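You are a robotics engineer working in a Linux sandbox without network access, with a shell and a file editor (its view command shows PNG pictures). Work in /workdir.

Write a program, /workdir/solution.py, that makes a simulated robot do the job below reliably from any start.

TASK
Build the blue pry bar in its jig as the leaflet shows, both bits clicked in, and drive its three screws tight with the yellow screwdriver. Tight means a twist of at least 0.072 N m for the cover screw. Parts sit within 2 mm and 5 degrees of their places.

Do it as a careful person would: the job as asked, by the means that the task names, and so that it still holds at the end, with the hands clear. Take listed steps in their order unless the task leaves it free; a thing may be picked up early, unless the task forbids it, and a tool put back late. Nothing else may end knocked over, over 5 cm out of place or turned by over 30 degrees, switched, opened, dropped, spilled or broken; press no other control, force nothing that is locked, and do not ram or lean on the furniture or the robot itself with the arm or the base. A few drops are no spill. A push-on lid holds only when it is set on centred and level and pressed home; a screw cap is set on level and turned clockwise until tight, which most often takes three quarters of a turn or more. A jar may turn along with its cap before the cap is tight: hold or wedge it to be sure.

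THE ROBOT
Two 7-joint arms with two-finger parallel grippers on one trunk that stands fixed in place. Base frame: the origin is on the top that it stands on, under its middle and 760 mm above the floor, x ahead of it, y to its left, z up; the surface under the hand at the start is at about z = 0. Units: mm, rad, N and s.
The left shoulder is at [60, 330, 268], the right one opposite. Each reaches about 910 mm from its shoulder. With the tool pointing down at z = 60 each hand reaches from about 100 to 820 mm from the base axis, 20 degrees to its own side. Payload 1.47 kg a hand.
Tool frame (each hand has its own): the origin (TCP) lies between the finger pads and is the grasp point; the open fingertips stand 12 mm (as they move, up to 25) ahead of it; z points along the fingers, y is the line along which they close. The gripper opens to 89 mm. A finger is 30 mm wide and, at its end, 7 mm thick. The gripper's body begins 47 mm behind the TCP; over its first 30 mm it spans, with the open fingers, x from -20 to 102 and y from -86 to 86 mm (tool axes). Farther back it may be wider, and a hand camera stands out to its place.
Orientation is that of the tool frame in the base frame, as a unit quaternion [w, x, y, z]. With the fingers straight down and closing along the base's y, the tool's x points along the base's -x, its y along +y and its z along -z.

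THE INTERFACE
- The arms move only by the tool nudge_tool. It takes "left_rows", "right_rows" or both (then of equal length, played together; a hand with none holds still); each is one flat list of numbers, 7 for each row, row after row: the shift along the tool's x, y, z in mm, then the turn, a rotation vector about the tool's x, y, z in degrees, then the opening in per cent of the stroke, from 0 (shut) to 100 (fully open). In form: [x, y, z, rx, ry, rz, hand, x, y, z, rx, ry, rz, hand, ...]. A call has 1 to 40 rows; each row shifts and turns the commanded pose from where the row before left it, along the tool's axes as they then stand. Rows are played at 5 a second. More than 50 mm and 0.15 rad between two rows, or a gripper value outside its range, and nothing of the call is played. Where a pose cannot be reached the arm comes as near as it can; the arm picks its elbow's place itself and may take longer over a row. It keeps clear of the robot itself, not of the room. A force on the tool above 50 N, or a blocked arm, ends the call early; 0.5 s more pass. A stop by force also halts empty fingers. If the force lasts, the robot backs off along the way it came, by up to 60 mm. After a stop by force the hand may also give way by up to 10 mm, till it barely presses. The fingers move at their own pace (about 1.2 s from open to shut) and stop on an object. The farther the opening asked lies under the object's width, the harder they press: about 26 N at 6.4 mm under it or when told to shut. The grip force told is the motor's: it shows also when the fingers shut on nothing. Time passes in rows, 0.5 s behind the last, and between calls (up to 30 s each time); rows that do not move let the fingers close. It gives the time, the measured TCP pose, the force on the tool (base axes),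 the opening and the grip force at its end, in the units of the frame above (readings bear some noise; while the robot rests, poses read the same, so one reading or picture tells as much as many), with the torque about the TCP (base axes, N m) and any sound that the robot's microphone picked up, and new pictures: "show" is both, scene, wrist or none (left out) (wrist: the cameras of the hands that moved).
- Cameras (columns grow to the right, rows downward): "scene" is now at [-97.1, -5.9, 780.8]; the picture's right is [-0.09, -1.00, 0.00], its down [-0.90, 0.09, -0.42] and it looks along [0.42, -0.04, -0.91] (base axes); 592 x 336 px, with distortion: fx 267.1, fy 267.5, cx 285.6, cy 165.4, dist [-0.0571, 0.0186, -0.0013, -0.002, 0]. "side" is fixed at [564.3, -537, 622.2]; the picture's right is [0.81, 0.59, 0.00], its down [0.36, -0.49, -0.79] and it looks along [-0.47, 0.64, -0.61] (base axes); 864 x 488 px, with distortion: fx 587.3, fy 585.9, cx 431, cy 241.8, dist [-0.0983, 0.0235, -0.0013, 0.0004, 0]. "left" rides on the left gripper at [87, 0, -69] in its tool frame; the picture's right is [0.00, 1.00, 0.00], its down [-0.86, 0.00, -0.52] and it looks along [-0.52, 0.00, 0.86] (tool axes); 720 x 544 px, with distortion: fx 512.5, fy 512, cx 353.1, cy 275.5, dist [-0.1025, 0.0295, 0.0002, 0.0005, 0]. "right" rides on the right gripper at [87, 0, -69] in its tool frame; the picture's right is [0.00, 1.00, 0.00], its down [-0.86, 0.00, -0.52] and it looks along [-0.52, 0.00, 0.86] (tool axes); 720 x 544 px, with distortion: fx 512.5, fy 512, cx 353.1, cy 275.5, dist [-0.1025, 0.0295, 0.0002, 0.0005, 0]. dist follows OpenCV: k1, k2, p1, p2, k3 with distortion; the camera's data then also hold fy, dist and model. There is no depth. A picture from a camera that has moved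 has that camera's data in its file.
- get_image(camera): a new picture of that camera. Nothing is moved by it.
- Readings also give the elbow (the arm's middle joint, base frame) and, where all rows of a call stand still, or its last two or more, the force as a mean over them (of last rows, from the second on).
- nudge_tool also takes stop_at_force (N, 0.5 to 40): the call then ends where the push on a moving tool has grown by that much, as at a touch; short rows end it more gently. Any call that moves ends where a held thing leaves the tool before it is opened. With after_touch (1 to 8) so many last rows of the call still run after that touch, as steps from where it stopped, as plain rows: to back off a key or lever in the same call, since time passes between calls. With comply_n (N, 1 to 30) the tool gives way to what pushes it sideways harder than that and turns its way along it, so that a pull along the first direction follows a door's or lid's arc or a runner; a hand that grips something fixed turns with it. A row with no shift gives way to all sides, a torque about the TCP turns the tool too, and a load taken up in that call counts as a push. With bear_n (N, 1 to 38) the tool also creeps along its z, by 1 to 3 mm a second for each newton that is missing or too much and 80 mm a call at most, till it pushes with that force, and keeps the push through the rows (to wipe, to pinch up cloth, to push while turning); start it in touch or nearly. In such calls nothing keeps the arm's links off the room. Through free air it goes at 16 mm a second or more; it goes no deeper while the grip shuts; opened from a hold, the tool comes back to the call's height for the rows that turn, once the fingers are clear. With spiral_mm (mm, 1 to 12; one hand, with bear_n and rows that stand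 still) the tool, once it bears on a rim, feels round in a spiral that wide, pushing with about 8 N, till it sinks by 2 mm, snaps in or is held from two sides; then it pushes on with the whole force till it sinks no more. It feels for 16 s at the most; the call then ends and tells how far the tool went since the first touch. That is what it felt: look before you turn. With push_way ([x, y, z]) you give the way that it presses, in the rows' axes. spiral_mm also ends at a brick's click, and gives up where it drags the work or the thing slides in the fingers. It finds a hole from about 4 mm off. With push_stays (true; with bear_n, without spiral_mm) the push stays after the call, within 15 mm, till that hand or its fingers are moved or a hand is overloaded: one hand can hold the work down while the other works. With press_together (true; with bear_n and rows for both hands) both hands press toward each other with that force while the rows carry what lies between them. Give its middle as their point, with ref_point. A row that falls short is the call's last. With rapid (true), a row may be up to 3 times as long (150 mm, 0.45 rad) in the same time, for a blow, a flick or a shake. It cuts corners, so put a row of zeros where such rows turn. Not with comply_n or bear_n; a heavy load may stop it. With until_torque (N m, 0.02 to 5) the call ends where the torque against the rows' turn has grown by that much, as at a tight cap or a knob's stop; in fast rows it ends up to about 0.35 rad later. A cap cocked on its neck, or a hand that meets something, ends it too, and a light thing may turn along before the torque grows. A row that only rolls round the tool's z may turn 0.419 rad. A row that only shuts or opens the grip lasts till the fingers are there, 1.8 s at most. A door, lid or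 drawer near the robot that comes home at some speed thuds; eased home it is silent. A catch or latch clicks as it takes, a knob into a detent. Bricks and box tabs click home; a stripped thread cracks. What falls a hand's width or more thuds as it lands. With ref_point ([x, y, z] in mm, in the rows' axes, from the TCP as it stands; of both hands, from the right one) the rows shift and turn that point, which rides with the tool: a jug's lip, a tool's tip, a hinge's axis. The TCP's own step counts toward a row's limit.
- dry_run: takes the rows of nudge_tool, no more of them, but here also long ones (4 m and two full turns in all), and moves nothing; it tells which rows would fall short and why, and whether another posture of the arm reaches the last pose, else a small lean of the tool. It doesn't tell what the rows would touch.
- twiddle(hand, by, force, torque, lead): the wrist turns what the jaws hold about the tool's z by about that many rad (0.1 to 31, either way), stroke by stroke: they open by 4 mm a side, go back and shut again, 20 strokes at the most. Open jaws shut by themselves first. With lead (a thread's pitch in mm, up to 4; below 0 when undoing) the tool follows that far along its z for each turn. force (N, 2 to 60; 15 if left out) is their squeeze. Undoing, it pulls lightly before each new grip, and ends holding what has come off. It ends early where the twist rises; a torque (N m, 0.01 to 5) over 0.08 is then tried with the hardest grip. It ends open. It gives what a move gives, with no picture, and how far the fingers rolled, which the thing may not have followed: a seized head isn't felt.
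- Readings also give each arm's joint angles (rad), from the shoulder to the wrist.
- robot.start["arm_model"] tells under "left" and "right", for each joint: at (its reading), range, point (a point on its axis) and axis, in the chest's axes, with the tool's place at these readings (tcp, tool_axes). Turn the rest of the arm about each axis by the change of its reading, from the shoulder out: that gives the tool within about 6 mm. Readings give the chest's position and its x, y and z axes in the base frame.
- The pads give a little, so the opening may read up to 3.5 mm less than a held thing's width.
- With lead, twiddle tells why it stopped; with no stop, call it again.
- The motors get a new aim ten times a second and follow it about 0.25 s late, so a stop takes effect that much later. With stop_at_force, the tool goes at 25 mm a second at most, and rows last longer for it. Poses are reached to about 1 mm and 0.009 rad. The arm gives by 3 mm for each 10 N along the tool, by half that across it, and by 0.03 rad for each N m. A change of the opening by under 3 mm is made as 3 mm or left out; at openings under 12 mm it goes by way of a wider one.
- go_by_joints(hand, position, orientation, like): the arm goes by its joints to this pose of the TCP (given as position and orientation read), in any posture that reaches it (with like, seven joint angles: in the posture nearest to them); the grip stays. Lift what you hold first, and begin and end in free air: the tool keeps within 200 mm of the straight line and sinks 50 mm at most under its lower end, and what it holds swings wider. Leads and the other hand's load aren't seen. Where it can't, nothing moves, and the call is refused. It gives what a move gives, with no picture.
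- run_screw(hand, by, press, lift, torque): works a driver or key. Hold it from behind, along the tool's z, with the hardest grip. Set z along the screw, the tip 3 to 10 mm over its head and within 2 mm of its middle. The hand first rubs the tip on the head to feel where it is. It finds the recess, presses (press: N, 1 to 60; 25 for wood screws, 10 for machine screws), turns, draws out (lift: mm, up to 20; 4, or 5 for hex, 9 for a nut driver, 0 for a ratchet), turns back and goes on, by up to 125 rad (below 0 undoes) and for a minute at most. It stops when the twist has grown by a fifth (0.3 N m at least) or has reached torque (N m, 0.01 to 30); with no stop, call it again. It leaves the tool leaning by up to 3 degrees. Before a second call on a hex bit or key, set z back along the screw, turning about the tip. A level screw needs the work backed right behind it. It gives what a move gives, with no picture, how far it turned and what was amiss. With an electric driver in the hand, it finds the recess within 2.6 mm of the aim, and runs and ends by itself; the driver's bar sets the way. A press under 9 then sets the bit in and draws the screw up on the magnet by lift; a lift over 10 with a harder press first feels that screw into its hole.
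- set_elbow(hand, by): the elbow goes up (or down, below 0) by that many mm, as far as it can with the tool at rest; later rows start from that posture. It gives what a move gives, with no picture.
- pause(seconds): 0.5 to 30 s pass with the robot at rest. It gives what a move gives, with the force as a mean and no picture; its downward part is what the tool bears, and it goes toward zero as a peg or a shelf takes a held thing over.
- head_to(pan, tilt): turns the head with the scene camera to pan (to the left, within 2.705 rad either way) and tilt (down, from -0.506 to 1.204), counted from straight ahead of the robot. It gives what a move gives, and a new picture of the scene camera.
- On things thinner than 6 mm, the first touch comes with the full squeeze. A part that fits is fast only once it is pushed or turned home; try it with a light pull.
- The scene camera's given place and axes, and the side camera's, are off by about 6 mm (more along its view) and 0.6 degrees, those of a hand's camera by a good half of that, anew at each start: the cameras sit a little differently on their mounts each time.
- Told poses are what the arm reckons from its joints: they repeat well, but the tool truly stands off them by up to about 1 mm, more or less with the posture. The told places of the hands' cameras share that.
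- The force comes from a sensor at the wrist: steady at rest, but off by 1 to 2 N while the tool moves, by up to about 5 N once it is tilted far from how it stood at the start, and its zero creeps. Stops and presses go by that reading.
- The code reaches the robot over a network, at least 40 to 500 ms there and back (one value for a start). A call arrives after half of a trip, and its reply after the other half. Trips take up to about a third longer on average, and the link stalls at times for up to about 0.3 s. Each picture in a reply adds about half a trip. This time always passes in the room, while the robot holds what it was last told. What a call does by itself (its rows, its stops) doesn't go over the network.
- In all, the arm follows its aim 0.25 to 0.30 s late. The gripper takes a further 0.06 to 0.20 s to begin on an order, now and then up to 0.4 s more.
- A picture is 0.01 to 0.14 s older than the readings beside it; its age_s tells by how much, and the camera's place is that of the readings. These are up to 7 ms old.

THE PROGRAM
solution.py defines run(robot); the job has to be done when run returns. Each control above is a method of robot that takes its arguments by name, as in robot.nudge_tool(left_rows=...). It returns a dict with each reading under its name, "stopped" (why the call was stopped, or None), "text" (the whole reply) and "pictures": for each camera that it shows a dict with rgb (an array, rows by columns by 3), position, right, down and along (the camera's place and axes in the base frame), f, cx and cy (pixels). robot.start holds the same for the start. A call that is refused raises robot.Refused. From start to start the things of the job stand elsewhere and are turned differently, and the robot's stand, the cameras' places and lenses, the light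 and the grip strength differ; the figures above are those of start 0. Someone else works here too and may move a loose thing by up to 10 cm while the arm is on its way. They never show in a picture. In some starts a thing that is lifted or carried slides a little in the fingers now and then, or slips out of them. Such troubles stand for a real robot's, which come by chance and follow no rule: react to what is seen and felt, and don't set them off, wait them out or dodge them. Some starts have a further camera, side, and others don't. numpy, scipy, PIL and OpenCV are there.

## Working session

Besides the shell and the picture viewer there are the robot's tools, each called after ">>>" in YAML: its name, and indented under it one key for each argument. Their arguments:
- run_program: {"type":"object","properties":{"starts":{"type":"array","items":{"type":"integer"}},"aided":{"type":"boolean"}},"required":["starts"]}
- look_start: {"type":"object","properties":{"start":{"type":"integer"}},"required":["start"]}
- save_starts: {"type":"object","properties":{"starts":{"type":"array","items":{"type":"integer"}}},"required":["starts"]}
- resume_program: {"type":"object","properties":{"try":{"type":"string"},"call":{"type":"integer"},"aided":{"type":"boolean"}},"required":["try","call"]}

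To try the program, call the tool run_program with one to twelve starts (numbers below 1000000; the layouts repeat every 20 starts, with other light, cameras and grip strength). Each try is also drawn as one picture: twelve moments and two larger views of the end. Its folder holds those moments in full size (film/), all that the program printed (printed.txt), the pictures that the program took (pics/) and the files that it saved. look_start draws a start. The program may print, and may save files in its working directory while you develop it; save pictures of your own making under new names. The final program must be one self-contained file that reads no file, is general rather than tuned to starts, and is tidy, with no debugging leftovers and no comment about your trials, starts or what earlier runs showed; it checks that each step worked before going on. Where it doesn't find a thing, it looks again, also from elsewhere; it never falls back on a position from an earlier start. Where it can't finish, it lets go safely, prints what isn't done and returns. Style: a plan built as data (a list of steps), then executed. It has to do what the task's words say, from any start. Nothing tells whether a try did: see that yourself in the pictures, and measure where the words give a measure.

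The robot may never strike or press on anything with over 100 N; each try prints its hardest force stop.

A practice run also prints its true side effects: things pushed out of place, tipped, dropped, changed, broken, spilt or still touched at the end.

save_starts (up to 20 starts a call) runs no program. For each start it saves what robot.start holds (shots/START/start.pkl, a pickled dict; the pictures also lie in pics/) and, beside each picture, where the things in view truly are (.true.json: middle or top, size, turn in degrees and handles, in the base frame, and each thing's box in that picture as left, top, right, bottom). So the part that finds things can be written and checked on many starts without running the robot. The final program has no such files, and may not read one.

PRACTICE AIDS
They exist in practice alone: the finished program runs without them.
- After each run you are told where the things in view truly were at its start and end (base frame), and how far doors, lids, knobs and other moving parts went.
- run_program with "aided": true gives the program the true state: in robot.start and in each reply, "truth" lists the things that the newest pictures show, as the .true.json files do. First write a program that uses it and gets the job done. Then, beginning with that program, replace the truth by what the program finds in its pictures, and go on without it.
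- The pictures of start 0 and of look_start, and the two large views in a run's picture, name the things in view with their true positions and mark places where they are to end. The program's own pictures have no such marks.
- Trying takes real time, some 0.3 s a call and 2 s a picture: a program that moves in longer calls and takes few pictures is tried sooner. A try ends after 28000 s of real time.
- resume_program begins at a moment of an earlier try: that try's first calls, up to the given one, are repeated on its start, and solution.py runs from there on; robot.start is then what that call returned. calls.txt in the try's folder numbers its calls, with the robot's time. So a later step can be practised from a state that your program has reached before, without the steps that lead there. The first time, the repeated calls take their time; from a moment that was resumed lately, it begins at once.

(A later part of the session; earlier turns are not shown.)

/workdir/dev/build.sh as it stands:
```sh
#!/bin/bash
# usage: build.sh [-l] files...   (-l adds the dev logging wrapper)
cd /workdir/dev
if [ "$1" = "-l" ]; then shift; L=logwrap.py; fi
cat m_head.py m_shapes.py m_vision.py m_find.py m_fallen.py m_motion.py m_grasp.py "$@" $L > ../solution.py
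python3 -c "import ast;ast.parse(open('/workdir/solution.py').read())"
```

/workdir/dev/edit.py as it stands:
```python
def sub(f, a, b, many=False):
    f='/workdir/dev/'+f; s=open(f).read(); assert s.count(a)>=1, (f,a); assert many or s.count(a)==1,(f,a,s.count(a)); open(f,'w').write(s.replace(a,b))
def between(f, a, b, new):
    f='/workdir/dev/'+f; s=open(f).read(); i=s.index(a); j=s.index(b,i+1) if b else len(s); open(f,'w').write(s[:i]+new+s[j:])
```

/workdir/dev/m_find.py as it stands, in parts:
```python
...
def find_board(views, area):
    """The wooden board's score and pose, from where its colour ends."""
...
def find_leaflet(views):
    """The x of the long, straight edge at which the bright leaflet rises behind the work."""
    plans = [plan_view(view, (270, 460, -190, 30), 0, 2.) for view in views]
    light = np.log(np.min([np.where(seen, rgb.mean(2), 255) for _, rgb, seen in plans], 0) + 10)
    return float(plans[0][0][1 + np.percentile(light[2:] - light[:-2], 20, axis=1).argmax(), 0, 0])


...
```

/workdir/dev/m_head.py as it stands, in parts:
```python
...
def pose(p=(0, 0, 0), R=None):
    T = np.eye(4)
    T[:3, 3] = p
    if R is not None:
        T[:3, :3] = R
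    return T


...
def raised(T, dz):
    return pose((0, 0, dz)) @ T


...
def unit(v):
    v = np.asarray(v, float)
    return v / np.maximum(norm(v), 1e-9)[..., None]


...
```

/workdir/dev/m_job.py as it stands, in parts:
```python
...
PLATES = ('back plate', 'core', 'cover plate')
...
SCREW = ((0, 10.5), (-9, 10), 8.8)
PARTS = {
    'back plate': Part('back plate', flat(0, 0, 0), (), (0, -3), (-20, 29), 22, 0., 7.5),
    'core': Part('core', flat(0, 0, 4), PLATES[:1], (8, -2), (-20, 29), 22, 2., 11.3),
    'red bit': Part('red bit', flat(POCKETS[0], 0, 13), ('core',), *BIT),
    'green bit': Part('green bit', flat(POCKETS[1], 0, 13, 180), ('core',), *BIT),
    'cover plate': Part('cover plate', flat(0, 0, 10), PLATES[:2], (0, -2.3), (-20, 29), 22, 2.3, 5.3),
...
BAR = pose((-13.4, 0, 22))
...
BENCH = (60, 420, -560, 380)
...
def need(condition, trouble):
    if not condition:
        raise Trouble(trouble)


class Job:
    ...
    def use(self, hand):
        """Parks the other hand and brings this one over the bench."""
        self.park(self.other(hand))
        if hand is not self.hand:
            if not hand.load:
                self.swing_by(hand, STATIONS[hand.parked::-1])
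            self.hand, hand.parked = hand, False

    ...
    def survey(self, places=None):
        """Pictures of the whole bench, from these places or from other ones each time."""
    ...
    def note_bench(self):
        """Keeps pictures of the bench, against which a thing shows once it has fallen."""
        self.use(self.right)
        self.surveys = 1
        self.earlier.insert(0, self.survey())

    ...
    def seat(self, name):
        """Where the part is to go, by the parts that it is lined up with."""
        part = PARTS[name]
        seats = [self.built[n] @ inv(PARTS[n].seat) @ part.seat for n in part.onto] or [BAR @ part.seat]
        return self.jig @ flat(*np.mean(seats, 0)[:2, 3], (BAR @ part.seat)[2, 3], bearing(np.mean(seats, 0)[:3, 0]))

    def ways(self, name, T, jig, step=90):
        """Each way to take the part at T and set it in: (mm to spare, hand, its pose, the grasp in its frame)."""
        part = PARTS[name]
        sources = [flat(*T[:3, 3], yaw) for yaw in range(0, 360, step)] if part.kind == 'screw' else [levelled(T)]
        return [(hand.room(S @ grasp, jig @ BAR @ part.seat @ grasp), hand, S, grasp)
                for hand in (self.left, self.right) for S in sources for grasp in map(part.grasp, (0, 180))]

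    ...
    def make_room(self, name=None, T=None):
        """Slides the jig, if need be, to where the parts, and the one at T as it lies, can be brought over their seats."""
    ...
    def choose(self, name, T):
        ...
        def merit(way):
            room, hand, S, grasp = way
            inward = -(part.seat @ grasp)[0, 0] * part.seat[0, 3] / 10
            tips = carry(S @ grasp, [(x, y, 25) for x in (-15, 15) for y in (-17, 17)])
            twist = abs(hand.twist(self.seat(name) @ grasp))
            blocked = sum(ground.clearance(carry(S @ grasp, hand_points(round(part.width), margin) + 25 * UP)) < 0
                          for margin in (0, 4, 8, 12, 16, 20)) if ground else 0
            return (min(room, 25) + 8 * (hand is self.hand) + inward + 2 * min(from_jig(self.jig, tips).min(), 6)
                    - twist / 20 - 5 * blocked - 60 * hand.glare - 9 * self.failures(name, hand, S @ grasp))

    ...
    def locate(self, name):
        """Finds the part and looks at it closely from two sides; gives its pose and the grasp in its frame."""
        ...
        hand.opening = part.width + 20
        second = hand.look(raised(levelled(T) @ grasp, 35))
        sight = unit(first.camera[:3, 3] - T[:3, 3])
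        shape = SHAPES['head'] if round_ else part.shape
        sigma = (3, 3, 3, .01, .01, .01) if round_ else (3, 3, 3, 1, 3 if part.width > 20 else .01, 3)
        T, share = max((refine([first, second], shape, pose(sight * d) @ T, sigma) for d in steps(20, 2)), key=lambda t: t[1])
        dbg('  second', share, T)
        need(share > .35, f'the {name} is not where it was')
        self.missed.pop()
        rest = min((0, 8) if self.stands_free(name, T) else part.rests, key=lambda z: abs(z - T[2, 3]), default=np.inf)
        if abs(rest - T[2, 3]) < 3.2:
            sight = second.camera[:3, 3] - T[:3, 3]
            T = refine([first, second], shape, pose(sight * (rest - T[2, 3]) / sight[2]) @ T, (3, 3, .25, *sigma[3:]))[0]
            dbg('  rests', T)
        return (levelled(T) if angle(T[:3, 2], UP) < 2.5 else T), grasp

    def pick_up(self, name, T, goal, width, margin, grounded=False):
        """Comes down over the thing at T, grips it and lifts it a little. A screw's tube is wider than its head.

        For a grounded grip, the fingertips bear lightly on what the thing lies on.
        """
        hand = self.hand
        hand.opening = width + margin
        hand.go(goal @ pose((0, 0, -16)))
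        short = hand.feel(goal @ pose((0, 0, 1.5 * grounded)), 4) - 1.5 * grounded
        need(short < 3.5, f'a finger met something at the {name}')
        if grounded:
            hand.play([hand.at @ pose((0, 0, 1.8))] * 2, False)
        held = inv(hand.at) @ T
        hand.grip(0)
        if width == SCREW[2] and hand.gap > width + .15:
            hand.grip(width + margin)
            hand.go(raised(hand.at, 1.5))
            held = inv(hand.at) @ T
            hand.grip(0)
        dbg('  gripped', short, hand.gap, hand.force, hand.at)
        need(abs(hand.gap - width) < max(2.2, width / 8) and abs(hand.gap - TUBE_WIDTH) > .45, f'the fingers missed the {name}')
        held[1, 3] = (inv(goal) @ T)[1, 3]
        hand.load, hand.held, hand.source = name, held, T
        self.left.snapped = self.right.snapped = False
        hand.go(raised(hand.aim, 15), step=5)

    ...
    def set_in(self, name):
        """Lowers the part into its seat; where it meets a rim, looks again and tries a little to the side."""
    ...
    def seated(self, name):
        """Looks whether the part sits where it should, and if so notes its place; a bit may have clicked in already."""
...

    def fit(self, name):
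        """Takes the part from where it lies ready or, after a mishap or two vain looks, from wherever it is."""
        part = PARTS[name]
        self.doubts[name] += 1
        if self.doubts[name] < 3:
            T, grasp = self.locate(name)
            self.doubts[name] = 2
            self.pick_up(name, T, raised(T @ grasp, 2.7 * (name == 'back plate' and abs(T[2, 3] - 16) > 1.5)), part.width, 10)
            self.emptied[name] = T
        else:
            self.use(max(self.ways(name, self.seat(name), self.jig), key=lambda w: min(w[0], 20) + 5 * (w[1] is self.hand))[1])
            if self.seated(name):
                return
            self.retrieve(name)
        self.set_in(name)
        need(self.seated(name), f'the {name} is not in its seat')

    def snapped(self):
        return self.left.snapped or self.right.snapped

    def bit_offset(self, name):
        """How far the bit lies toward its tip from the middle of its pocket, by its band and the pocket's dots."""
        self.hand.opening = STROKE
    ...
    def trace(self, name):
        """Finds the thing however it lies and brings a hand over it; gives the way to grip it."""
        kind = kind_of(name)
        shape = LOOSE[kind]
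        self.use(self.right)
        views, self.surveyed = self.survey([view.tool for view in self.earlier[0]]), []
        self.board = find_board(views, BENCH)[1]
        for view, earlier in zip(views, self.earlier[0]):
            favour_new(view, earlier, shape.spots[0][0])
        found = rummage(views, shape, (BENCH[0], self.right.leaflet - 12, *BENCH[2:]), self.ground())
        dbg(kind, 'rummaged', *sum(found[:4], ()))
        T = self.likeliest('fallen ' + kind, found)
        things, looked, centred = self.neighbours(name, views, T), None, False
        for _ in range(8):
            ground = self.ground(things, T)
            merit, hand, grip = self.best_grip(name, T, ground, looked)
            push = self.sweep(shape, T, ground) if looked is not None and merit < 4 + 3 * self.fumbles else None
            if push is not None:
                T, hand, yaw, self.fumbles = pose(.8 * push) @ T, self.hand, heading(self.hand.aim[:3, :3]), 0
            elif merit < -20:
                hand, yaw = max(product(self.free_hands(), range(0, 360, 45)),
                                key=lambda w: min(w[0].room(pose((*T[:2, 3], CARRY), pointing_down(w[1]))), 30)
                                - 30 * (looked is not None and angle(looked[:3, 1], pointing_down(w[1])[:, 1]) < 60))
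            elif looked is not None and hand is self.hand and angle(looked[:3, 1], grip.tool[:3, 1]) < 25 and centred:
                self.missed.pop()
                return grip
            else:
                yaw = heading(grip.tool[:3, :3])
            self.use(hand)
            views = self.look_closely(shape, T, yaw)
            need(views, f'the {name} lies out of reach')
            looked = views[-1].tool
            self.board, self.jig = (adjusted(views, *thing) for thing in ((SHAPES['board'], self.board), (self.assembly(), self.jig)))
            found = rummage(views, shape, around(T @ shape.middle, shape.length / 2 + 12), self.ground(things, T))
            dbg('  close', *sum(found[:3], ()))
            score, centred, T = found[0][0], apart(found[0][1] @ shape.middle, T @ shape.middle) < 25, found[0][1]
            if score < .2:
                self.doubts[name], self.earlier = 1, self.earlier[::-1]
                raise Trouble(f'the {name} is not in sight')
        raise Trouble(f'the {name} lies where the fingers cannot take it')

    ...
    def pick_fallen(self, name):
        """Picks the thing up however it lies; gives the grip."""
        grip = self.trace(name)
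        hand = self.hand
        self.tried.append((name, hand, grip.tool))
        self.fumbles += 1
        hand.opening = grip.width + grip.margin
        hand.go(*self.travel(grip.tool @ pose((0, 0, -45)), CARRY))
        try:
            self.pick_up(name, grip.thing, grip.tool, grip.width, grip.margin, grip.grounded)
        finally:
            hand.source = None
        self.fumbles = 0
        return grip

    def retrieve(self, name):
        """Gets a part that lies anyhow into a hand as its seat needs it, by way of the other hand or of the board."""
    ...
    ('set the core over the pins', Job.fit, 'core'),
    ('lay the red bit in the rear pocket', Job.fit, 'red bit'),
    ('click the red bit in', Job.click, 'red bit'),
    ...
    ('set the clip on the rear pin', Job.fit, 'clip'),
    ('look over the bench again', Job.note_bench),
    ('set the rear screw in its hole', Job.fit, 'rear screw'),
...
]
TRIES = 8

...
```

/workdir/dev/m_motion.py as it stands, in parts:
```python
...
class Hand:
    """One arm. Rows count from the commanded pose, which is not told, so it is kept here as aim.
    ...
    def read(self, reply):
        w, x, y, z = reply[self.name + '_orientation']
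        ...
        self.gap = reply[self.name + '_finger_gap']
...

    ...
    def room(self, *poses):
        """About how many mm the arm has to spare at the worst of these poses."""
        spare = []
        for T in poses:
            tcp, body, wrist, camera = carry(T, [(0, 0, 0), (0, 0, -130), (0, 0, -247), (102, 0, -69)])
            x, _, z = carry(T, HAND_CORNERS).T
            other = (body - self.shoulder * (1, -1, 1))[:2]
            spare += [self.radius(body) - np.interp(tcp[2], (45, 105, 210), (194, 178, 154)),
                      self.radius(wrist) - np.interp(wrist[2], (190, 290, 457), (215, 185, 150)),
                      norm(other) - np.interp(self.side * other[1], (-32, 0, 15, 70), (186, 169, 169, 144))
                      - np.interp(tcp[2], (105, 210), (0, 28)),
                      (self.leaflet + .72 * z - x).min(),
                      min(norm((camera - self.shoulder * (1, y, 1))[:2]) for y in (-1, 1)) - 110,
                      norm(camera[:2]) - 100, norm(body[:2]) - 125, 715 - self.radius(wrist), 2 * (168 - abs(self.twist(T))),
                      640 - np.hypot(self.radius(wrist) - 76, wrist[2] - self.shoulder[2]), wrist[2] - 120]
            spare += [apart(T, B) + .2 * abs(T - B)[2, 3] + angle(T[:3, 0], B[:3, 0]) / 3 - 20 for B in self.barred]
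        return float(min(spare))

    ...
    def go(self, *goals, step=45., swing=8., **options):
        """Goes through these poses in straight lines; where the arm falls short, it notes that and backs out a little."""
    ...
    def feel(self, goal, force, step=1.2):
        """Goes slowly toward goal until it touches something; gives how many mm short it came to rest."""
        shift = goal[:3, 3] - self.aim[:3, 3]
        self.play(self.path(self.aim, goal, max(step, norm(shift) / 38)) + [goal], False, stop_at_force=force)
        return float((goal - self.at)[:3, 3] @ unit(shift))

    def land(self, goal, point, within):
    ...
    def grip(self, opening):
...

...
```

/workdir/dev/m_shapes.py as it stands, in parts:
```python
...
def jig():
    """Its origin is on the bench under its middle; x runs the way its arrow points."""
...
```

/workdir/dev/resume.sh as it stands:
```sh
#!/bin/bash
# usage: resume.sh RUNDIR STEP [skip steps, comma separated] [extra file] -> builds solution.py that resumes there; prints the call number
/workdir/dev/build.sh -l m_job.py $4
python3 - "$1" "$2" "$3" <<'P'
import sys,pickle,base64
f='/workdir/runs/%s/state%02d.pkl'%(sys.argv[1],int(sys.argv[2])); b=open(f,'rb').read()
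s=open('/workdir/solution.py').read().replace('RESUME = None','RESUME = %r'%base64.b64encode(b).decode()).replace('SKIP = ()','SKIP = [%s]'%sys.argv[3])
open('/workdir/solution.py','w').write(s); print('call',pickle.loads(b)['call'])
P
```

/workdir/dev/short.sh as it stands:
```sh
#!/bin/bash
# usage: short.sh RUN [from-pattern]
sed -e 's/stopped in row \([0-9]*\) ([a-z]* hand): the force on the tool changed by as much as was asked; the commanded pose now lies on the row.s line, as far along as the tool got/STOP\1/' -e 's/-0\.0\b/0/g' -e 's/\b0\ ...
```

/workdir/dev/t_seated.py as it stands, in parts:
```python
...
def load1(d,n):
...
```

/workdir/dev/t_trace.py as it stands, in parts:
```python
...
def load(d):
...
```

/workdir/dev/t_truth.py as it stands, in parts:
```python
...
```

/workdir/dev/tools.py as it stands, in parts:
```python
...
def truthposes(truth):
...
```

```bash
cd /workdir; cat > dev/t_room3.py <<'EOF'
exec(open('/workdir/dev/t_seated.py').read().split('if __name__')[0])
def dbg(*a): pass
L=pickle.load(open('/workdir/dev/layouts.pkl','rb'))
for d in sys.argv[1:]:
    k=int(d)%20
    d=sorted(glob.glob('/workdir/runs/*_start'+d))[0]; st=next(s for s in (pickle.load(open(d+'/state%02d.pkl'%k,'rb')) for k in (3,4)) if s['job']['jig'] is not None)
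    ns=sorted(int(f[-7:-4]) for f in glob.glob(d+'/v*.pkl')); ns=[n for n in ns if n<=st['call']][-3:]
    j=Job.__new__(Job); vars(j).update(st['job']); j.surveyed=[load1(d,n) for n in ns]; j.emptied={}
    for n in ('left','right'):
        h=Hand.__new__(Hand); vars(h).update(st['hands'][n]); h.barred=[]; setattr(j,n,h)
    for v in j.surveyed: v.camera=v.tool@j.right.mount; v.tint=j.right.tint
    j.left.leaflet=j.right.leaflet=find_leaflet(j.surveyed)
    j.overview=lambda: j.surveyed; log=[]; ob=j.obstacles; aside=[]; cache={}
    def obs(w):
        key=(bool(w and not aside),j.jig.tobytes())
        if key not in cache: cache[key]=ob(key[0])
        return cache[key]
    j.obstacles=obs
    j.set_driver_aside=lambda: (aside.append(1),log.append('aside'))
    def slide(s,p): j.jig=pose(s)@j.jig; log.append(str(s[:2].astype(int).tolist()))
    j.slide_jig=slide; jig0=j.jig; P=truthposes(L[k]); screws=P.get('screws',[])
    try: j.make_room()
    except Trouble as e: log.append(str(e))
    log.append('|')
    for name in PARTS:
        for T in (screws if 'screw' in name else [P[name]]):
            try: j.make_room(name,T)
            except Trouble as e: log.append(name+':'+str(e)[:12])
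        log.append('%d'%min(99,min(max(w[0] for w in j.ways(name,T,j.jig)) for T in (screws if 'screw' in name else [P[name]]))))
        j.built[name]=BAR@PARTS[name].seat
    print(k,jig0[:2,3].round(),' '.join(log),flush=True)
EOF
cp dev/m_motion.py /tmp/m_motion_old.py
A="420 421 442 423 404 425 426 427 428 449"; B="450 451 412 133 454 415 456 457 458 419"
(OMP_NUM_THREADS=1 timeout 550 python3 -u dev/t_room3.py $A > /tmp/ra.txt 2>&1 &
OMP_NUM_THREADS=1 timeout 550 python3 -u dev/t_room3.py $B > /tmp/rb.txt 2>&1; wait); cat /tmp/ra.txt /tmp/rb.txt
```

```text
0 [ 197. -111.] | 47 67 35 37 25 25 78 78 57
1 [ 235. -201.] | 22 67 67 56 26 58 78 72 44
2 [ 198. -257.] [36, 16] | 57 54 54 35 24 35 76 64 15
3 [ 195. -144.] | 46 56 39 18 28 20 71 63 36
4 [ 183. -247.] aside [56, 0] | 57 56 24 16 28 40 34 34 16
5 [ 211. -197.] | 56 55 55 41 19 54 78 58 30
6 [ 234. -250.] | 53 49 50 28 17 66 73 59 10
7 [ 205. -152.] | 47 42 40 26 30 30 79 61 24
8 [ 218. -178.] | 79 60 76 66 17 54 87 83 63
9 [ 235. -200.] | 69 67 68 57 25 53 74 72 45
10 [ 168. -280.] aside [84, 0] | 31 30 9 13 17 13 8 31 55
11 [ 237. -223.] | 23 60 40 33 19 31 13 50 76
12 [ 187. -252.] aside [48, 12] | 59 55 41 36 19 57 39 39 16
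13 [ 236. -150.] | 82 77 48 71 35 21 81 81 66
14 [ 254. -176.] | 4 68 59 86 26 34 71 71 71
15 [ 148. -192.] [40, 40] | 46 43 13 29 16 0 26 26 23
16 [ 194. -170.] | 49 63 16 36 24 13 61 60 61
17 [ 235. -201.] | 69 66 67 57 24 52 84 72 44
18 [ 220. -265.] [20, 12] | 48 51 39 32 18 35 25 43 63
19 [ 188. -123.] | 51 71 23 39 33 16 74 58 42
```

```bash
cd /workdir; python3 - <<'EOF'
exec(open('dev/edit.py').read())
sub('m_motion.py', "np.interp(tcp[2], (45, 105, 210), (194, 178, 154))", "np.interp(tcp[2], (25, 55, 105, 210), (207, 202, 180, 154))")
EOF
A="420 421 442 423 404 425 426 427 428 449"; B="450 451 412 133 454 415 456 457 458 419"
(OMP_NUM_THREADS=1 timeout 550 python3 -u dev/t_room3.py $A > /tmp/ra.txt 2>&1 &
OMP_NUM_THREADS=1 timeout 550 python3 -u dev/t_room3.py $B > /tmp/rb.txt 2>&1; wait); cat /tmp/ra.txt /tmp/rb.txt
```

```text
0 [ 197. -111.] | 36 67 35 27 25 25 78 78 57
1 [ 235. -201.] | 22 67 67 56 26 53 78 72 44
2 [ 198. -257.] [36, 16] | 57 54 54 35 24 25 76 64 15
3 [ 195. -144.] | 36 56 33 8 28 20 71 53 36
4 [ 183. -247.] aside [56, 0] | 57 56 24 16 28 38 34 34 16
5 [ 211. -197.] | 56 55 55 41 19 44 78 58 30
6 [ 234. -250.] | 53 49 50 28 17 66 73 59 10
7 [ 205. -152.] | 41 42 33 26 30 30 79 52 24
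8 [ 218. -178.] | 79 60 76 66 17 44 87 83 63
9 [ 235. -200.] | 69 67 60 57 25 53 74 72 45
10 [ 168. -280.] aside [92, 8] | 31 30 9 13 17 13 3 44 55
11 [ 237. -223.] | 23 60 40 33 19 31 13 50 76
12 [ 187. -252.] aside [48, 12] | 59 55 41 36 19 57 39 39 16
13 [ 236. -150.] | 72 77 48 67 35 21 81 81 66
14 [ 254. -176.] | 4 68 49 75 26 34 71 71 71
15 [ 148. -192.] [40, 40] | 35 43 13 29 16 0 26 26 23
16 [ 194. -170.] | 38 63 5 25 24 3 51 51 51
17 [ 235. -201.] | 69 66 67 57 24 52 84 72 44
18 [ 220. -265.] [32, 4] | 48 56 39 32 18 39 19 49 67
19 [ 188. -123.] | 41 60 23 39 33 16 64 48 42
```

```bash
cd /workdir; python3 - <<'EOF'
exec(open('dev/edit.py').read())
sub('m_motion.py', """        return float((goal - self.at)[:3, 3] @ unit(shift))
""", """        short = float((goal - self.at)[:3, 3] @ unit(shift))
        if short > 2.5 + .3 * force and not self.reply['stopped']:
            self.barred.append(goal)
        return short
""")
sub('m_job.py', """            return (min(room, 25) + 8 * (hand is self.hand) + inward""", """            return (min(room, 25) + 4 * min(room, 0) + 8 * (hand is self.hand) + inward""")
sub('m_job.py', """        if width == SCREW[2] and hand.gap > width + .15:
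            hand.grip(width + margin)
            hand.go(raised(hand.at, 1.5))
""", """        if width == SCREW[2] and hand.gap > width + .25:
            hand.grip(width + margin)
            hand.go(raised(hand.aim, 1.2))
""")
between('m_job.py', "    def fit(self, name):", "    def snapped(self):", '''    def fit(self, name):
        """Takes the part from where it lies ready or, after a mishap or two vain tries, from wherever it is.

        Where that search fails, a small part is looked for again as if it lay ready.
        """
        part = PARTS[name]
        self.doubts[name] += 1
        if self.doubts[name] < 3:
            T, grasp = self.locate(name)
            self.pick_up(name, T, raised(T @ grasp, 2.7 * (name == 'back plate' and abs(T[2, 3] - 16) > 1.5)), part.width, 10)
            self.emptied[name] = T
        else:
            self.use(max(self.ways(name, self.seat(name), self.jig), key=lambda w: min(w[0], 20) + 5 * (w[1] is self.hand))[1])
            if self.seated(name):
                return
            self.doubts[name] = 2 if name in PLATES else 1
            self.retrieve(name)
        self.doubts[name] = 2
        self.set_in(name)
        need(self.seated(name), f'the {name} is not in its seat')

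''')
sub('m_job.py', """        views, self.surveyed = self.survey([view.tool for view in self.earlier[0]]), []
        self.board = find_board(views, BENCH)[1]
        for view, earlier in zip(views, self.earlier[0]):
""", """        before = self.earlier[0 if sum(k == 'fallen ' + kind for k, _ in self.missed) % 3 == 2 else -1]
        views, self.surveyed = self.survey([view.tool for view in before]), []
        self.board = find_board(views, BENCH)[1]
        for view, earlier in zip(views, before):
""")
sub('m_job.py', "        self.earlier.insert(0, self.survey())", "        self.earlier.append(self.survey())")
sub('m_job.py', """                self.missed.pop()
                return grip
""", """                return grip
""")
sub('m_job.py', "                self.doubts[name], self.earlier = 1, self.earlier[::-1]\n", "                self.doubts[name] = 1\n")
sub('m_job.py', """            hand.source = None
        self.fumbles = 0
""", """            hand.source = None
        self.fumbles = 0
        self.missed.pop()
""")
sub('m_job.py', """    ('lay the red bit in the rear pocket',""", """    ('look over the bench with the core in', Job.note_bench),
    ('lay the red bit in the rear pocket',""")
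sub('m_job.py', "('look over the bench again', Job.note_bench)", "('look over the bench with the clip on', Job.note_bench)")
sub('m_job.py', "TRIES = 8", "TRIES = 12")
EOF
grep -n "earlier" dev/m_job.py dev/logwrap.py dev/x_*.py dev/resume.sh; for s in 449 451 454 457 458 442; do echo == $s; grep -n "TROUBLE\|rummaged\|aside\|shift \|  bar " runs/043_start$s/dbg.txt | cut -c1-130; done
```

```text
dev/m_job.py:89:        self.board, self.earlier, self.doubts, self.fumbles = None, [], Counter(), 0
dev/m_job.py:175:        self.earlier.append(self.survey())
dev/m_job.py:692:        before = self.earlier[0 if sum(k == 'fallen ' + kind for k, _ in self.missed) % 3 == 2 else -1]
dev/m_job.py:695:        for view, earlier in zip(views, before):
dev/m_job.py:696:            favour_new(view, earlier, shape.spots[0][0])
dev/logwrap.py:43:    d = {k: v for k, v in vars(job).items() if k not in ('left', 'right', 'robot', 'hand', 'surveyed', 'tried', 'earlier')}
== 449
190:#286   bar 0.85 0.68 [-0.1 0.2 -0.6|0.5 0.3 -0.8]
== 451
98:#141 TROUBLE the clip is not in its seat 
102:#160 clip rummaged 0.43 [234.7 -293.1 39.3|1.0 4.7 86.2] 0.42 [235.0 -293.1 39.3|0.8 4.7 86.1] 0.40 [234.4 -293.1 39.4|0.6 5.2
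244:#417   bar 0.77 0.64 [-0.5 0.8 -0.0|1.0 -0.2 -0.2]
== 454
238:#377   bar 0.90 0.58 [-0.1 -1.4 0.0|-1.4 0.0 -0.5]
== 457
94:#123 TROUBLE the clip is not in its seat 
98:#142 clip rummaged 0.44 [235.1 -136.9 38.9|-179.8 0.4 -91.5] 0.44 [235.0 -136.9 38.9|-178.9 0.4 -91.6] 0.43 [235.1 -136.8 38.9|
103:#160 clip rummaged 0.49 [265.5 68.1 7.6|-0.0 0.2 94.5] 0.49 [265.5 68.1 7.6|0.2 0.5 94.5] 0.48 [265.5 67.9 8.5|0.2 0.7 94.6] 0
114:#176 TROUBLE the clip is not in its seat 
118:#190 clip rummaged 0.51 [233.7 -139.0 37.9|-0.2 6.7 -95.1] 0.50 [233.8 -139.0 37.7|2.4 6.2 -95.0] 0.50 [233.7 -139.1 37.8|-0.8
225:#367   bar 0.76 0.61 [0.9 -0.4 -0.7|0.0 0.3 -0.7]
227:#377   bar 0.85 0.64 [-0.1 -0.1 -0.6|-0.1 0.1 -0.3]
== 458
10:#18 shift [20.0, 12.0, 0.0]
198:#310   bar 0.92 0.69 [-0.3 -0.1 -0.2|-0.0 -0.1 -0.2]
== 442
10:#17 shift [36.0, 16.0, 0.0]
36:#58 TROUBLE the left hand stopped short: stopped in row 4 (left hand): the held thing left the tool; the commanded pose is now 
40:#78 core rummaged 0.27 [254.3 -230.5 23.4|-178.8 0.2 -91.1] 0.27 [254.3 -230.3 24.2|-178.9 0.2 -91.1] 0.27 [254.3 -230.3 24.2|-
61:#125 TROUBLE the core lies where the fingers cannot take it 
65:#144 core rummaged 0.26 [254.4 -231.2 22.9|-179.5 0.8 -91.1] 0.26 [254.4 -230.4 23.0|-179.1 0.7 -91.1] 0.26 [254.4 -230.6 22.9|
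84:#173 TROUBLE the core lies where the fingers cannot take it 
88:#197 core rummaged 0.27 [254.3 -230.7 22.9|-178.8 -0.1 -91.0] 0.27 [254.3 -230.7 22.8|-179.0 -0.1 -91.0] 0.27 [254.4 -231.1 22.
103:#226 TROUBLE the fingers missed the core 
107:#245 core rummaged 0.27 [254.8 -230.1 21.1|-179.6 -0.0 -91.1] 0.27 [254.8 -230.3 21.3|-178.7 -0.1 -91.1] 0.27 [254.8 -230.4 21
308:#536   bar 0.82 0.64 [0.9 0.6 -0.1|0.5 -0.0 -0.0]
```

```bash
cd /workdir; dev/short.sh 043_start451 . 150 | sed -n '/step 12/,/step 13/p'; dev/short.sh 043_start457 . 150 | sed -n '/step 12/,/step 13/p;/step 20/,/step 21/p'
```

```text
#127 == step 12 ('clip',) cpu 44
#127 clip survey 0.98 [212.5 146.6 17.7|0 -0.1 -89.6] 0.92 [213.5 132.3 6.3|0 -0.1 90.0] 0.35 [332.7 -171.9 33.9|0 0.1 177.8] 0.28 [336.0 -232.7 18.1|
#127   hand left 90.38 30.81
#128   first 0.77 [211.9 147.7 14.8|-0.2 0.3 -89.4] 0.31 [209.4 132.7 6.1|0.2 0.1 86.3]
#129   second 0.69 [212.2 147.8 15.8|-0.3 0.3 -89.4]
#129   rests [212.2 147.9 16.0|-0.3 0.3 -89.4]
#132   gripped 1.50 11.20 [0.2, -0.3, -0.1] [212.5 133.8 42.5|179.8 0 90.3]
#135   held 0.56 [0.9 -0.1 0|0 0 0.2] 11.20
#135   jig 0.65 [235.6 -222.5 0.3|0.1 0 87.9]
#136   hover off [-0.2 -0.1 0.1|0 0.1 -0.2]
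#137   short 1.88 [-0.1, 0.9, 2.6] None [0.4 -0.4 -1.4|0 0.1 -0.2]
#141   jig 0.78 [235.7 -222.8 0.3|0.2 0.2 88.0]
#141   placed 0.50 0.98 [-1.6 -0.4 2.9|0 0 -1.2] [-1.6 -0.1 2.9|0 0 -1.1]
#141 TROUBLE the clip is not in its seat 
#148 jig 1.11 [233.8 -221.9 1.3|1.5 -0.3 88.0] 0.87 [233.7 -221.9 1.3|1.6 -0.3 88.0]
#150   jig 0.77 [235.4 -222.7 -0.1|0.2 0.1 87.9]
#150   placed 0.52 0.89 [-1.4 -0.3 2.4|0.1 0.1 -1.1] [-1.4 0 2.4|0.1 0.1 -1.0]
#160 clip rummaged 0.43 [234.7 -293.1 39.3|1.0 4.7 86.2] 0.42 [235.0 -293.1 39.3|0.8 4.7 86.1] 0.40 [234.4 -293.1 39.4|0.6 5.2 87.0] 0.38 [234.4 -293.
#160   grip 1226 left 29.00 [235.8 -282.9 64.5|179.0 -4.7 -93.8] 11.80 12 3.50 True False
#168   close 0.45 [233.4 -292.4 38.4|-0.2 6.3 87.2] 0.45 [233.4 -292.5 38.4|-0.6 5.7 87.2] 0.45 [233.4 -292.5 38.4|-0.6 5.7 87.2]
#168   grip 899 left 31.85 [233.9 -281.5 63.7|-179.8 -6.3 -92.8] 11.80 12 3.50 True False
#172   gripped 0.67 11.20 [-0.6, -0.8, 0.1] [233.9 -281.1 64.5|-179.9 -6.2 -92.8]
#175   held 0.45 [-0.3 0.1 0|0 0.1 -0.2] 11.20
#175   jig 0.68 [235.3 -222.6 0.4|0 0.1 88.1]
#176   hover off [0.2 0 -0.5|-0.2 -0.1 0.2]
#177   short 1.41 [-0.2, -2.1, 2.0] None [0.3 -0.3 -0.9|-0.2 0.1 0.2]
#181   jig 0.74 [235.6 -222.8 0.1|0.2 0.1 87.9]
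#181   placed 0.70 0.99 [0.4 -0.3 0.1|0 0.2 0.4] [0.4 0 0.1|0 0.2 0.5]
#181 == step 13 note_bench cpu 95
#109 == step 12 ('clip',) cpu 39
#109 clip survey 1.37 [199.1 146.0 17.4|0 -0.1 -85.0] 0.79 [199.7 139.2 18.0|0 0 92.9] 0.35 [320.2 -175.1 34.1|-0.1 0 177.6] 0.34 [301.7 -174.9 34.2|0
#109   hand left -85.03 48.62
#110   first 0.62 [198.7 146.1 15.2|-0.1 0.2 -85.0] 0.28 [199.5 127.5 16.8|-0.1 0.3 92.6]
#111   second 0.50 [198.3 146.6 13.8|-0.1 0.2 -85.2]
#111   rests [198.6 146.0 16.0|-0.1 0.2 -86.0]
#114   gripped 0.89 11.30 [-0.4, 0, 0] [199.6 132.0 42.7|180.0 0 -86.0]
#117   held 0.57 [-3.3 -0.1 -3.0|0 0 -0.5] 11.30
#117   jig 0.71 [234.9 -200.4 -0.3|0 0 -90.4]
#118   hover off [-0.2 -0.2 -0.5|-0.3 0.1 -0.1]
#119   short 0.97 [-0.3, 0.3, 0] None [0.1 -0.3 -0.5|-0.3 0.1 -0.1]
#123   jig 0.72 [235.1 -200.2 -0.5|0 0 -90.4]
#123   placed 0.40 1.00 [2.0 0.1 2.3|-0.1 -0.1 -0.5] [1.7 -0.1 2.3|-0.1 -0.1 -0.3]
#123 TROUBLE the clip is not in its seat 
#130 jig 1.19 [233.7 -201.8 0|-0.7 -0.6 -90.2] 0.86 [233.7 -201.8 0|-0.7 -0.7 -90.2]
#132   jig 0.71 [235.2 -200.3 -0.5|0 0 -90.4]
#132   placed 0.40 0.99 [2.0 0.1 2.3|-0.1 -0.2 -0.4] [1.7 -0.1 2.3|-0.1 -0.2 -0.1]
#142 clip rummaged 0.44 [235.1 -136.9 38.9|-179.8 0.4 -91.5] 0.44 [235.0 -136.9 38.9|-178.9 0.4 -91.6] 0.43 [235.1 -136.8 38.9|-179.7 1.3 -91.4] 0.43 
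#142   grip 583 right 29.03 [235.0 -138.5 59.1|-180.0 0 -91.5] 11.82 12 2.49 False True
#146   close 0.24 [234.9 -147.5 41.5|-179.9 -7.1 88.7] 0.23 [234.9 -147.5 41.4|179.8 -7.2 88.7] 0.23 [234.9 -147.5 41.4|179.8 -7.2 88.7]
#146   grip 1024 right 31.06 [235.0 -145.6 60.2|-180.0 0 -91.3] 11.81 12 5.39 False False
#150   gripped 1.22 12.00 [-0.6, -0.4, 2.0] [235.7 -145.1 61.6|-180.0 0 -91.5]
#160 clip rummaged 0.49 [265.5 68.1 7.6|0 0.2 94.5] 0.49 [265.5 68.1 7.6|0.2 0.5 94.5] 0.48 [265.5 67.9 8.5|0.2 0.7 94.6] 0.48 [265.5 67.9 8.5|0.2 0.7
#160   grip 506 right 30.16 [264.9 76.2 33.3|180.0 0.2 94.5] 11.80 12 3.50 True False
#163   close 0.46 [265.0 69.0 7.7|0.4 -0.4 94.8] 0.45 [265.0 69.0 7.7|0.3 0 94.9] 0.43 [265.1 69.1 7.9|0.3 -0.7 94.6]
#163   grip 516 right 32.13 [264.5 76.9 33.7|-179.6 -0.4 94.8] 11.80 12 3.50 True False
#167   gripped 1.25 10.80 [-0.4, -0.2, 0.9] [264.8 76.9 34.9|-179.5 -0.3 94.9]
#170   held 0.59 [-6.5 0 -6.0|0 0 -0.1] 10.80
#170   jig 0.70 [235.1 -199.6 0|0 0 -90.1]
#171   hover off [0.3 0.3 -0.8|0.2 0 0.1]
#172   short 0.76 [-0.3, 0, 0.7] None [0.1 -0.1 -0.3|0 0 0.1]
#176   jig 0.72 [235.1 -199.8 -0.2|0 0 -90.1]
#176   placed 0.24 0.86 [1.2 -0.3 2.5|0 -0.1 -2.4] [0.9 -0.6 2.5|0 -0.1 -2.1]
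#176 TROUBLE the clip is not in its seat 
#183 jig 1.29 [234.9 -200.9 -0.4|-0.6 -0.3 -90.0] 0.88 [234.9 -200.9 -0.4|-0.6 -0.3 -90.0]
#185   jig 0.88 [235.1 -199.8 -0.1|-0.2 -0.1 -90.1]
#185   placed 0.28 0.79 [0.5 0 9.7|0 0.2 0] [0.2 -0.3 9.7|0 0.2 0.3]
#190 clip rummaged 0.51 [233.7 -139.0 37.9|-0.2 6.7 -95.1] 0.50 [233.8 -139.0 37.7|2.4 6.2 -95.0] 0.50 [233.7 -139.1 37.8|-0.8 4.6 -95.2] 0.50 [233.7 
#190   grip 877 right 29.51 [232.8 -150.1 63.3|-179.8 -6.7 84.9] 11.80 12 3.50 True False
#193   close 0.44 [234.0 -138.5 37.1|-0.2 3.5 -95.3] 0.42 [234.1 -138.5 37.2|0.3 3.2 -94.9] 0.42 [234.0 -138.5 37.1|-0.3 3.4 -95.0]
#193   grip 842 right 31.84 [233.2 -148.2 62.0|-179.8 -3.5 84.7] 11.80 12 3.50 True False
#197   gripped 0.10 11.30 [-0.4, -0.1, 0.5] [233.6 -148.6 62.1|-179.8 -3.5 84.8]
#200   held 0.74 [0.6 0 0|0 0.1 0] 10.80
#200   jig 0.81 [235.0 -199.8 0.2|-0.1 -0.1 -90.0]
#201   hover off [0.3 0.3 -0.4|0.2 0.1 0.1]
#202   short 1.48 [-0.3, -0.4, 0.9] STOP7 [-0.2 0 -1.0|0.3 0 0.1]
#206   jig 0.87 [234.8 -199.7 0.2|-0.2 0 -90.1]
#206   placed 0.67 1.00 [-0.6 0 0.3|-0.1 0.2 0.7] [-1.0 -0.3 0.3|-0.1 0.2 0.9]
#206 == step 13 note_bench cpu 180
#362 == step 20 check_bar cpu 202
#367   bar 0.76 0.61 [0.9 -0.4 -0.7|0 0.3 -0.7]
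#370   gripped 0.19 22.10 [-0.9, 0.6, 0.6] [235.6 -187.8 54.5|180.0 0.2 -90.6]
#377   bar 0.85 0.64 [-0.1 -0.1 -0.6|-0.1 0.1 -0.3]
#377 == step 21 slide_jig_back cpu 206
```

```bash
cd /workdir; dev/short.sh 043_start442 . 130 | sed -n '/step 6/,/step 7/p' | cut -c1-130; python3 dev/t_truth.py 043_start442 core | head -30
```

```text
#52 == step 6 ('core',) cpu 16
#52 core survey 1.29 [289.2 100.3 15.8|-0.1 -0.2 -91.8] 0.23 [290.2 83.5 8.2|-0.1 1.0 88.1] 0.14 [270.2 93.9 9.3|0 0.1 -40.1]
#52   hand left -91.85 52.00
#53   first 0.92 [289.1 99.2 15.5|-0.3 -0.3 -92.0] 0.21 [289.8 81.9 11.7|0.2 -0.4 88.2]
#54   second 0.93 [289.0 99.3 15.6|-0.4 -0.2 -92.0]
#57   gripped 0.56 21.90 [-0.6, 0.3, 0.3] [289.8 91.3 39.4|179.8 0 -91.9]
#58 TROUBLE the left hand stopped short: stopped in row 4 (left hand): the held thing left the tool; the commanded pose is now the
#66 jig 0.95 [229.4 -241.9 -1.6|-0.8 -0.5 -91.2] 0.91 [229.4 -241.6 -0.6|-0.7 -0.1 -91.2]
#68   jig 0.92 [232.2 -242.1 0.2|0 -0.2 -91.2]
#68   placed 0.18 0.13 [-0.2 0.2 -1.0|0 0 0.3] [-0.1 0.1 -1.0|0 0 0.1]
#78 core rummaged 0.27 [254.3 -230.5 23.4|-178.8 0.2 -91.1] 0.27 [254.3 -230.3 24.2|-178.9 0.2 -91.1] 0.27 [254.3 -230.3 24.2|-178
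#78   grip 6 right 18.15 [252.5 -328.5 46.8|180.0 -40.0 88.9] 22.12 12 1.67 False True
#81   close 0.29 [221.1 -234.3 38.1|-92.5 -0.2 88.9] 0.29 [221.1 -234.3 38.1|-92.4 -0.2 88.9] 0.29 [221.1 -234.3 38.1|-92.4 -0.2 8
#81   grip 77 right 13.22 [219.6 -151.9 53.5|180.0 0 88.9] 6.95 12 2.31 False True
#84   close 0.28 [210.7 -209.1 14.3|179.3 0.1 -90.9] 0.28 [210.7 -209.1 14.3|179.3 0.1 -90.9] 0.27 [210.7 -209.1 14.1|178.2 0 -90.
#84   grip 0 None -inf
#84   sweep 0 0 None None
#93   close 0.32 [218.6 -221.2 27.9|90.1 0.5 -91.6] 0.32 [218.5 -220.5 27.7|90.1 -0.1 -91.3] 0.31 [218.6 -220.8 27.9|90.1 0.2 -91.
#93   grip 594 left 18.50 [215.4 -229.1 57.0|-180.0 0 -91.6] 6.05 12 5.43 False False
#96   close 0.31 [271.0 -233.9 14.4|92.5 -1.1 -91.1] 0.31 [271.1 -233.9 13.5|92.8 -1.1 -91.1] 0.31 [271.1 -233.9 13.5|92.8 -1.1 -9
#96   grip 0 None -inf
#96   sweep 510 6.17 [286.2 -183.1 33.3|180.0 0 -15.0] [-3.9, -14.5, 0]
#100   swept [-3.9, -14.7, 0] -1.12 [-0.1, 0.3, 0.4]
#104   close 0.34 [255.7 -244.7 22.9|-179.7 0.2 88.8] 0.34 [255.7 -244.7 22.9|-179.7 0.2 88.8] 0.34 [256.5 -245.5 25.0|179.1 0.8 8
#104   grip 4 right 16.08 [253.9 -327.6 46.0|-180.0 -40.0 88.8] 22.03 12 1.27 False True
#113   close 0.28 [210.1 -271.1 16.4|178.7 0.5 89.2] 0.27 [210.1 -271.1 16.4|177.3 0.5 89.2] 0.27 [210.1 -271.1 16.4|177.3 0.5 89.
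#113   grip 0 None -inf
#113   sweep 0 0 None None
#122   close 0.32 [255.4 -222.4 21.8|-179.1 0.3 88.9] 0.32 [255.4 -222.4 21.8|-179.1 0.3 88.9] 0.32 [255.4 -222.8 22.4|-179.8 0.1 
#122   grip 19 left 21.34 [257.3 -125.7 43.6|-180.0 -40.0 -91.1] 22.09 12 2.35 False True
#125   close 0.30 [219.6 -285.2 38.1|-92.2 -0.1 88.7] 0.30 [219.6 -285.2 38.1|-92.2 -0.1 88.7] 0.30 [219.6 -284.8 38.1|-92.2 -0.1 
#125 TROUBLE the core lies where the fingers cannot take it 
#132 jig 0.96 [230.2 -241.3 -0.2|-1.0 -0.1 -91.1] 0.91 [230.2 -241.3 -0.2|-1.0 -0.1 -91.1]
#134   jig 0.90 [232.1 -242.4 0|0 -0.3 -91.2]
#134   placed 0.24 0.12 [3.4 -1.1 4.8|0 0.3 0.2] [3.5 -1.2 4.8|0 0.3 0]
#144 core rummaged 0.26 [254.4 -231.2 22.9|-179.5 0.8 -91.1] 0.26 [254.4 -230.4 23.0|-179.1 0.7 -91.1] 0.26 [254.4 -230.6 22.9|-17
#144   grip 17 right 21.61 [256.5 -126.0 43.5|-180.0 -40.0 -91.1] 22.16 12 2.43 False True
#147   close 0.31 [219.5 -275.2 37.3|-93.5 -0.8 88.8] 0.30 [219.4 -274.9 37.2|-93.8 -0.7 88.8] 0.30 [219.5 -275.3 37.3|-93.7 -0.7 
#147   grip 86 right 12.02 [218.1 -200.2 50.3|-180.0 0 -91.2] 7.32 12 2.22 False True
#150   close 0.37 [269.4 -260.5 27.5|91.1 -0.2 -91.1] 0.37 [269.4 -260.5 27.5|91.1 -0.2 -91.1] 0.37 [269.3 -260.4 28.7|90.7 0 -91.
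#150   grip 224 right 19.83 [266.4 -261.0 43.2|-180.0 0 -91.1] 6.43 12 5.34 False False
#153   close 0.26 [254.1 -227.2 23.1|178.8 0.1 89.1] 0.26 [254.1 -227.2 23.1|178.8 0.1 89.1] 0.26 [254.1 -227.3 23.1|178.6 0 89.1]
#153   grip 16 right 21.79 [255.9 -113.1 30.8|-180.0 -40.0 -90.9] 22.10 12 3.74 False False
#156   close 0.27 [252.9 -241.5 18.4|179.2 -0.1 89.1] 0.27 [252.9 -241.9 18.4|179.0 -0.3 89.1] 0.27 [252.9 -243.9 18.5|178.9 0 89.
#156   grip 0 None -inf
#156   sweep 118 -11.22 [275.4 -134.3 41.7|180.0 0 -90.0] [-15.0, 0, 0]
#160   swept [-15.4, -0.6, 0] -0.65 [0.4, -0.2, -0.4]
#164   close 0.33 [258.9 -306.4 31.4|-94.5 -0.6 -90.7] 0.30 [253.4 -247.4 25.9|178.9 0.6 89.2] 0.29 [253.3 -247.9 25.3|179.0 0 89.
#164   grip 179 right 14.76 [261.3 -356.2 43.5|-180.0 15.0 -90.7] 7.73 12 2.52 False True
#167   close 0.31 [253.5 -206.8 20.5|-178.2 0.3 -90.9] 0.30 [253.5 -222.5 24.9|-179.5 -0.5 -90.9] 0.30 [253.5 -222.5 24.9|-179.5 -
#167   grip 18 right 23.35 [254.9 -124.7 43.9|180.0 -40.0 -90.9] 22.17 12 2.35 False True
#170   close 0.30 [209.3 -288.6 16.5|177.0 0.3 89.3] 0.29 [219.2 -284.8 36.8|-94.1 -0.5 88.8] 0.29 [209.1 -288.8 15.9|177.1 -0.4 8
#170   grip 10 right 17.21 [208.4 -373.3 31.4|180.0 -40.0 89.3] 22.28 12 3.23 False False
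#173   close 0.38 [254.8 -186.1 22.3|178.0 -0.7 -91.0] 0.38 [254.8 -186.3 22.5|177.9 -0.4 -91.0] 0.38 [254.8 -186.3 22.5|177.9 -0.
#173 TROUBLE the core lies where the fingers cannot take it 
#180 jig 1.42 [232.0 -241.5 0.1|-0.9 -0.3 -90.9] 0.90 [232.0 -241.5 0.1|-0.9 -0.3 -90.9]
#187   jig 0.90 [232.1 -242.1 -0.2|0 -0.2 -91.2]
#187   placed 0.18 0.10 [-0.6 -0.9 5.4|0.1 0.5 0.1] [-0.5 -1.0 5.4|0.1 0.5 -0.2]
#197 core rummaged 0.27 [254.3 -230.7 22.9|-178.8 -0.1 -91.0] 0.27 [254.3 -230.7 22.8|-179.0 -0.1 -91.0] 0.27 [254.4 -231.1 22.9|-
#197   grip 634 left 17.50 [217.7 -230.6 60.5|180.0 0 -89.7] 6.03 12 5.35 False False
#205   close 0.32 [275.7 -253.0 17.1|-178.9 0.3 -91.0] 0.31 [275.7 -252.6 17.0|-179.0 0.1 -91.0] 0.31 [275.7 -252.6 17.0|-179.0 0.
#205   grip 0 None -inf
#205   sweep 4 -1.19 [280.3 -158.3 33.0|-180.0 0 -75.0] [3.9, -14.5, 0]
#209   swept [3.9, -15.2, 0] -0.80 [-0.4, -0.2, -0.2]
#213   close 0.35 [254.1 -246.4 21.2|-179.7 0.3 88.8] 0.34 [254.1 -246.1 21.2|-179.0 0.5 88.8] 0.34 [254.1 -246.1 21.2|-179.1 0.5 
#213   grip 4 left 16.73 [252.5 -320.7 47.4|-180.0 -40.0 -91.2] 22.00 12 1.04 False False
#216   close 0.30 [220.2 -242.3 36.9|92.5 0.2 -91.4] 0.30 [220.2 -242.3 36.9|92.5 0.2 -91.4] 0.30 [220.2 -242.3 36.9|92.5 0.2 -91.
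#216   grip 89 left 17.82 [217.8 -220.5 49.8|-180.0 0 -91.4] 6.96 12 2.90 False True
#219   close 0.33 [270.6 -249.8 21.9|92.1 1.2 -91.0] 0.32 [270.7 -250.0 21.3|92.3 0.1 -91.0] 0.31 [270.2 -265.5 21.3|-92.0 0 89.2]
#219   grip 12 left 8.91 [268.1 -220.6 40.1|-180.0 0 -91.0] 6.82 6 0.76 False True
#222   close 0.27 [253.9 -245.9 21.3|180.0 0.2 89.0] 0.27 [253.2 -286.9 21.8|179.8 0 88.9] 0.27 [253.9 -245.7 21.4|180.0 0.3 89.0]
#222   grip 4 left 16.52 [252.5 -320.2 47.5|-180.0 -40.0 -91.0] 22.00 12 0.97 False False
#226   gripped 0.47 0.00 [-0.5, 0.3, 0.2] [252.6 -320.2 48.0|-179.8 -39.9 -91.3]
#226 TROUBLE the fingers missed the core 
#233 jig 1.02 [230.2 -241.3 -0.1|-0.7 -0.1 -91.1] 0.94 [230.2 -241.3 -0.2|-0.7 -0.2 -91.1]
#235   jig 0.84 [232.1 -242.1 0|0 -0.2 -91.2]
#235   placed 0.24 0.12 [3.6 -1.1 4.8|0 0.2 0.1] [3.7 -1.2 4.8|0 0.2 -0.1]
#245 core rummaged 0.27 [254.8 -230.1 21.1|-179.6 0 -91.1] 0.27 [254.8 -230.3 21.3|-178.7 -0.1 -91.1] 0.27 [254.8 -230.4 21.1|-178
#245   grip 222 right 27.66 [290.1 113.2 38.2|180.0 15.0 88.0] 22.26 12 3.26 False False
#248   close 0.61 [289.4 99.5 15.8|-0.1 -0.1 -91.7] 0.61 [289.4 99.5 15.7|-0.2 -0.2 -91.7] 0.61 [289.4 99.5 15.8|-0.1 -0.1 -91.7]
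#248   grip 680 right 32.33 [289.2 89.8 38.9|-179.9 0.1 88.3] 22.00 12 6.50 True False
#252   gripped 0.74 21.90 [0.1, -0.5, -0.7] [289.0 89.4 39.7|-179.9 0.1 88.5]
#255   held 0.57 [0.3 -0.1 0.1|0 -0.1 0.4] 21.90
#255   jig 0.85 [232.1 -242.6 -0.1|0 0 -90.9]
#256   hover off [-0.2 -0.4 -0.1|0.1 -0.2 0.1]
#257   short -0.57 [0.3, -0.5, -2.3] None [-0.1 -0.3 -0.9|0.1 -0.2 0.1]
#261   jig 0.85 [232.3 -242.7 0|0 -0.1 -90.9]
#261   placed 0.84 0.98 [-0.1 -0.2 0|0.1 -0.5 0] [0 -0.3 0|0.1 -0.5 -0.2]
#261 == step 7 ('red bit',) cpu 472
255 pry bar core [ 1.  0. 57.] 0.0 [186.0, 22.0, 6.0] {'tilt': 0}
260 pry bar core [ 0.  0. 29.] 0.0 [186.0, 22.0, 6.0] {'tilt': 0}
333 pry bar core [ 1.  0. 29.] 0.0 [186.0, 22.0, 6.0] {'tilt': 0}
448 pry bar core [ 0.  0. 29.] 0.0 [186.0, 22.0, 6.0] {'tilt': 0}
465 pry bar core [ 1.  0. 29.] 0.0 [186.0, 22.0, 6.0] {'tilt': 0}
473 pry bar core [ 0.  0. 29.] 0.0 [186.0, 22.0, 6.0] {'tilt': 0}
482 pry bar core [ 1.  0. 29.] 0.0 [186.0, 22.0, 6.0] {'tilt': 0}
554 pry bar core [ 0.  0. 29.] -1.0 [186.0, 22.0, 6.0] {'tilt': 0}
```

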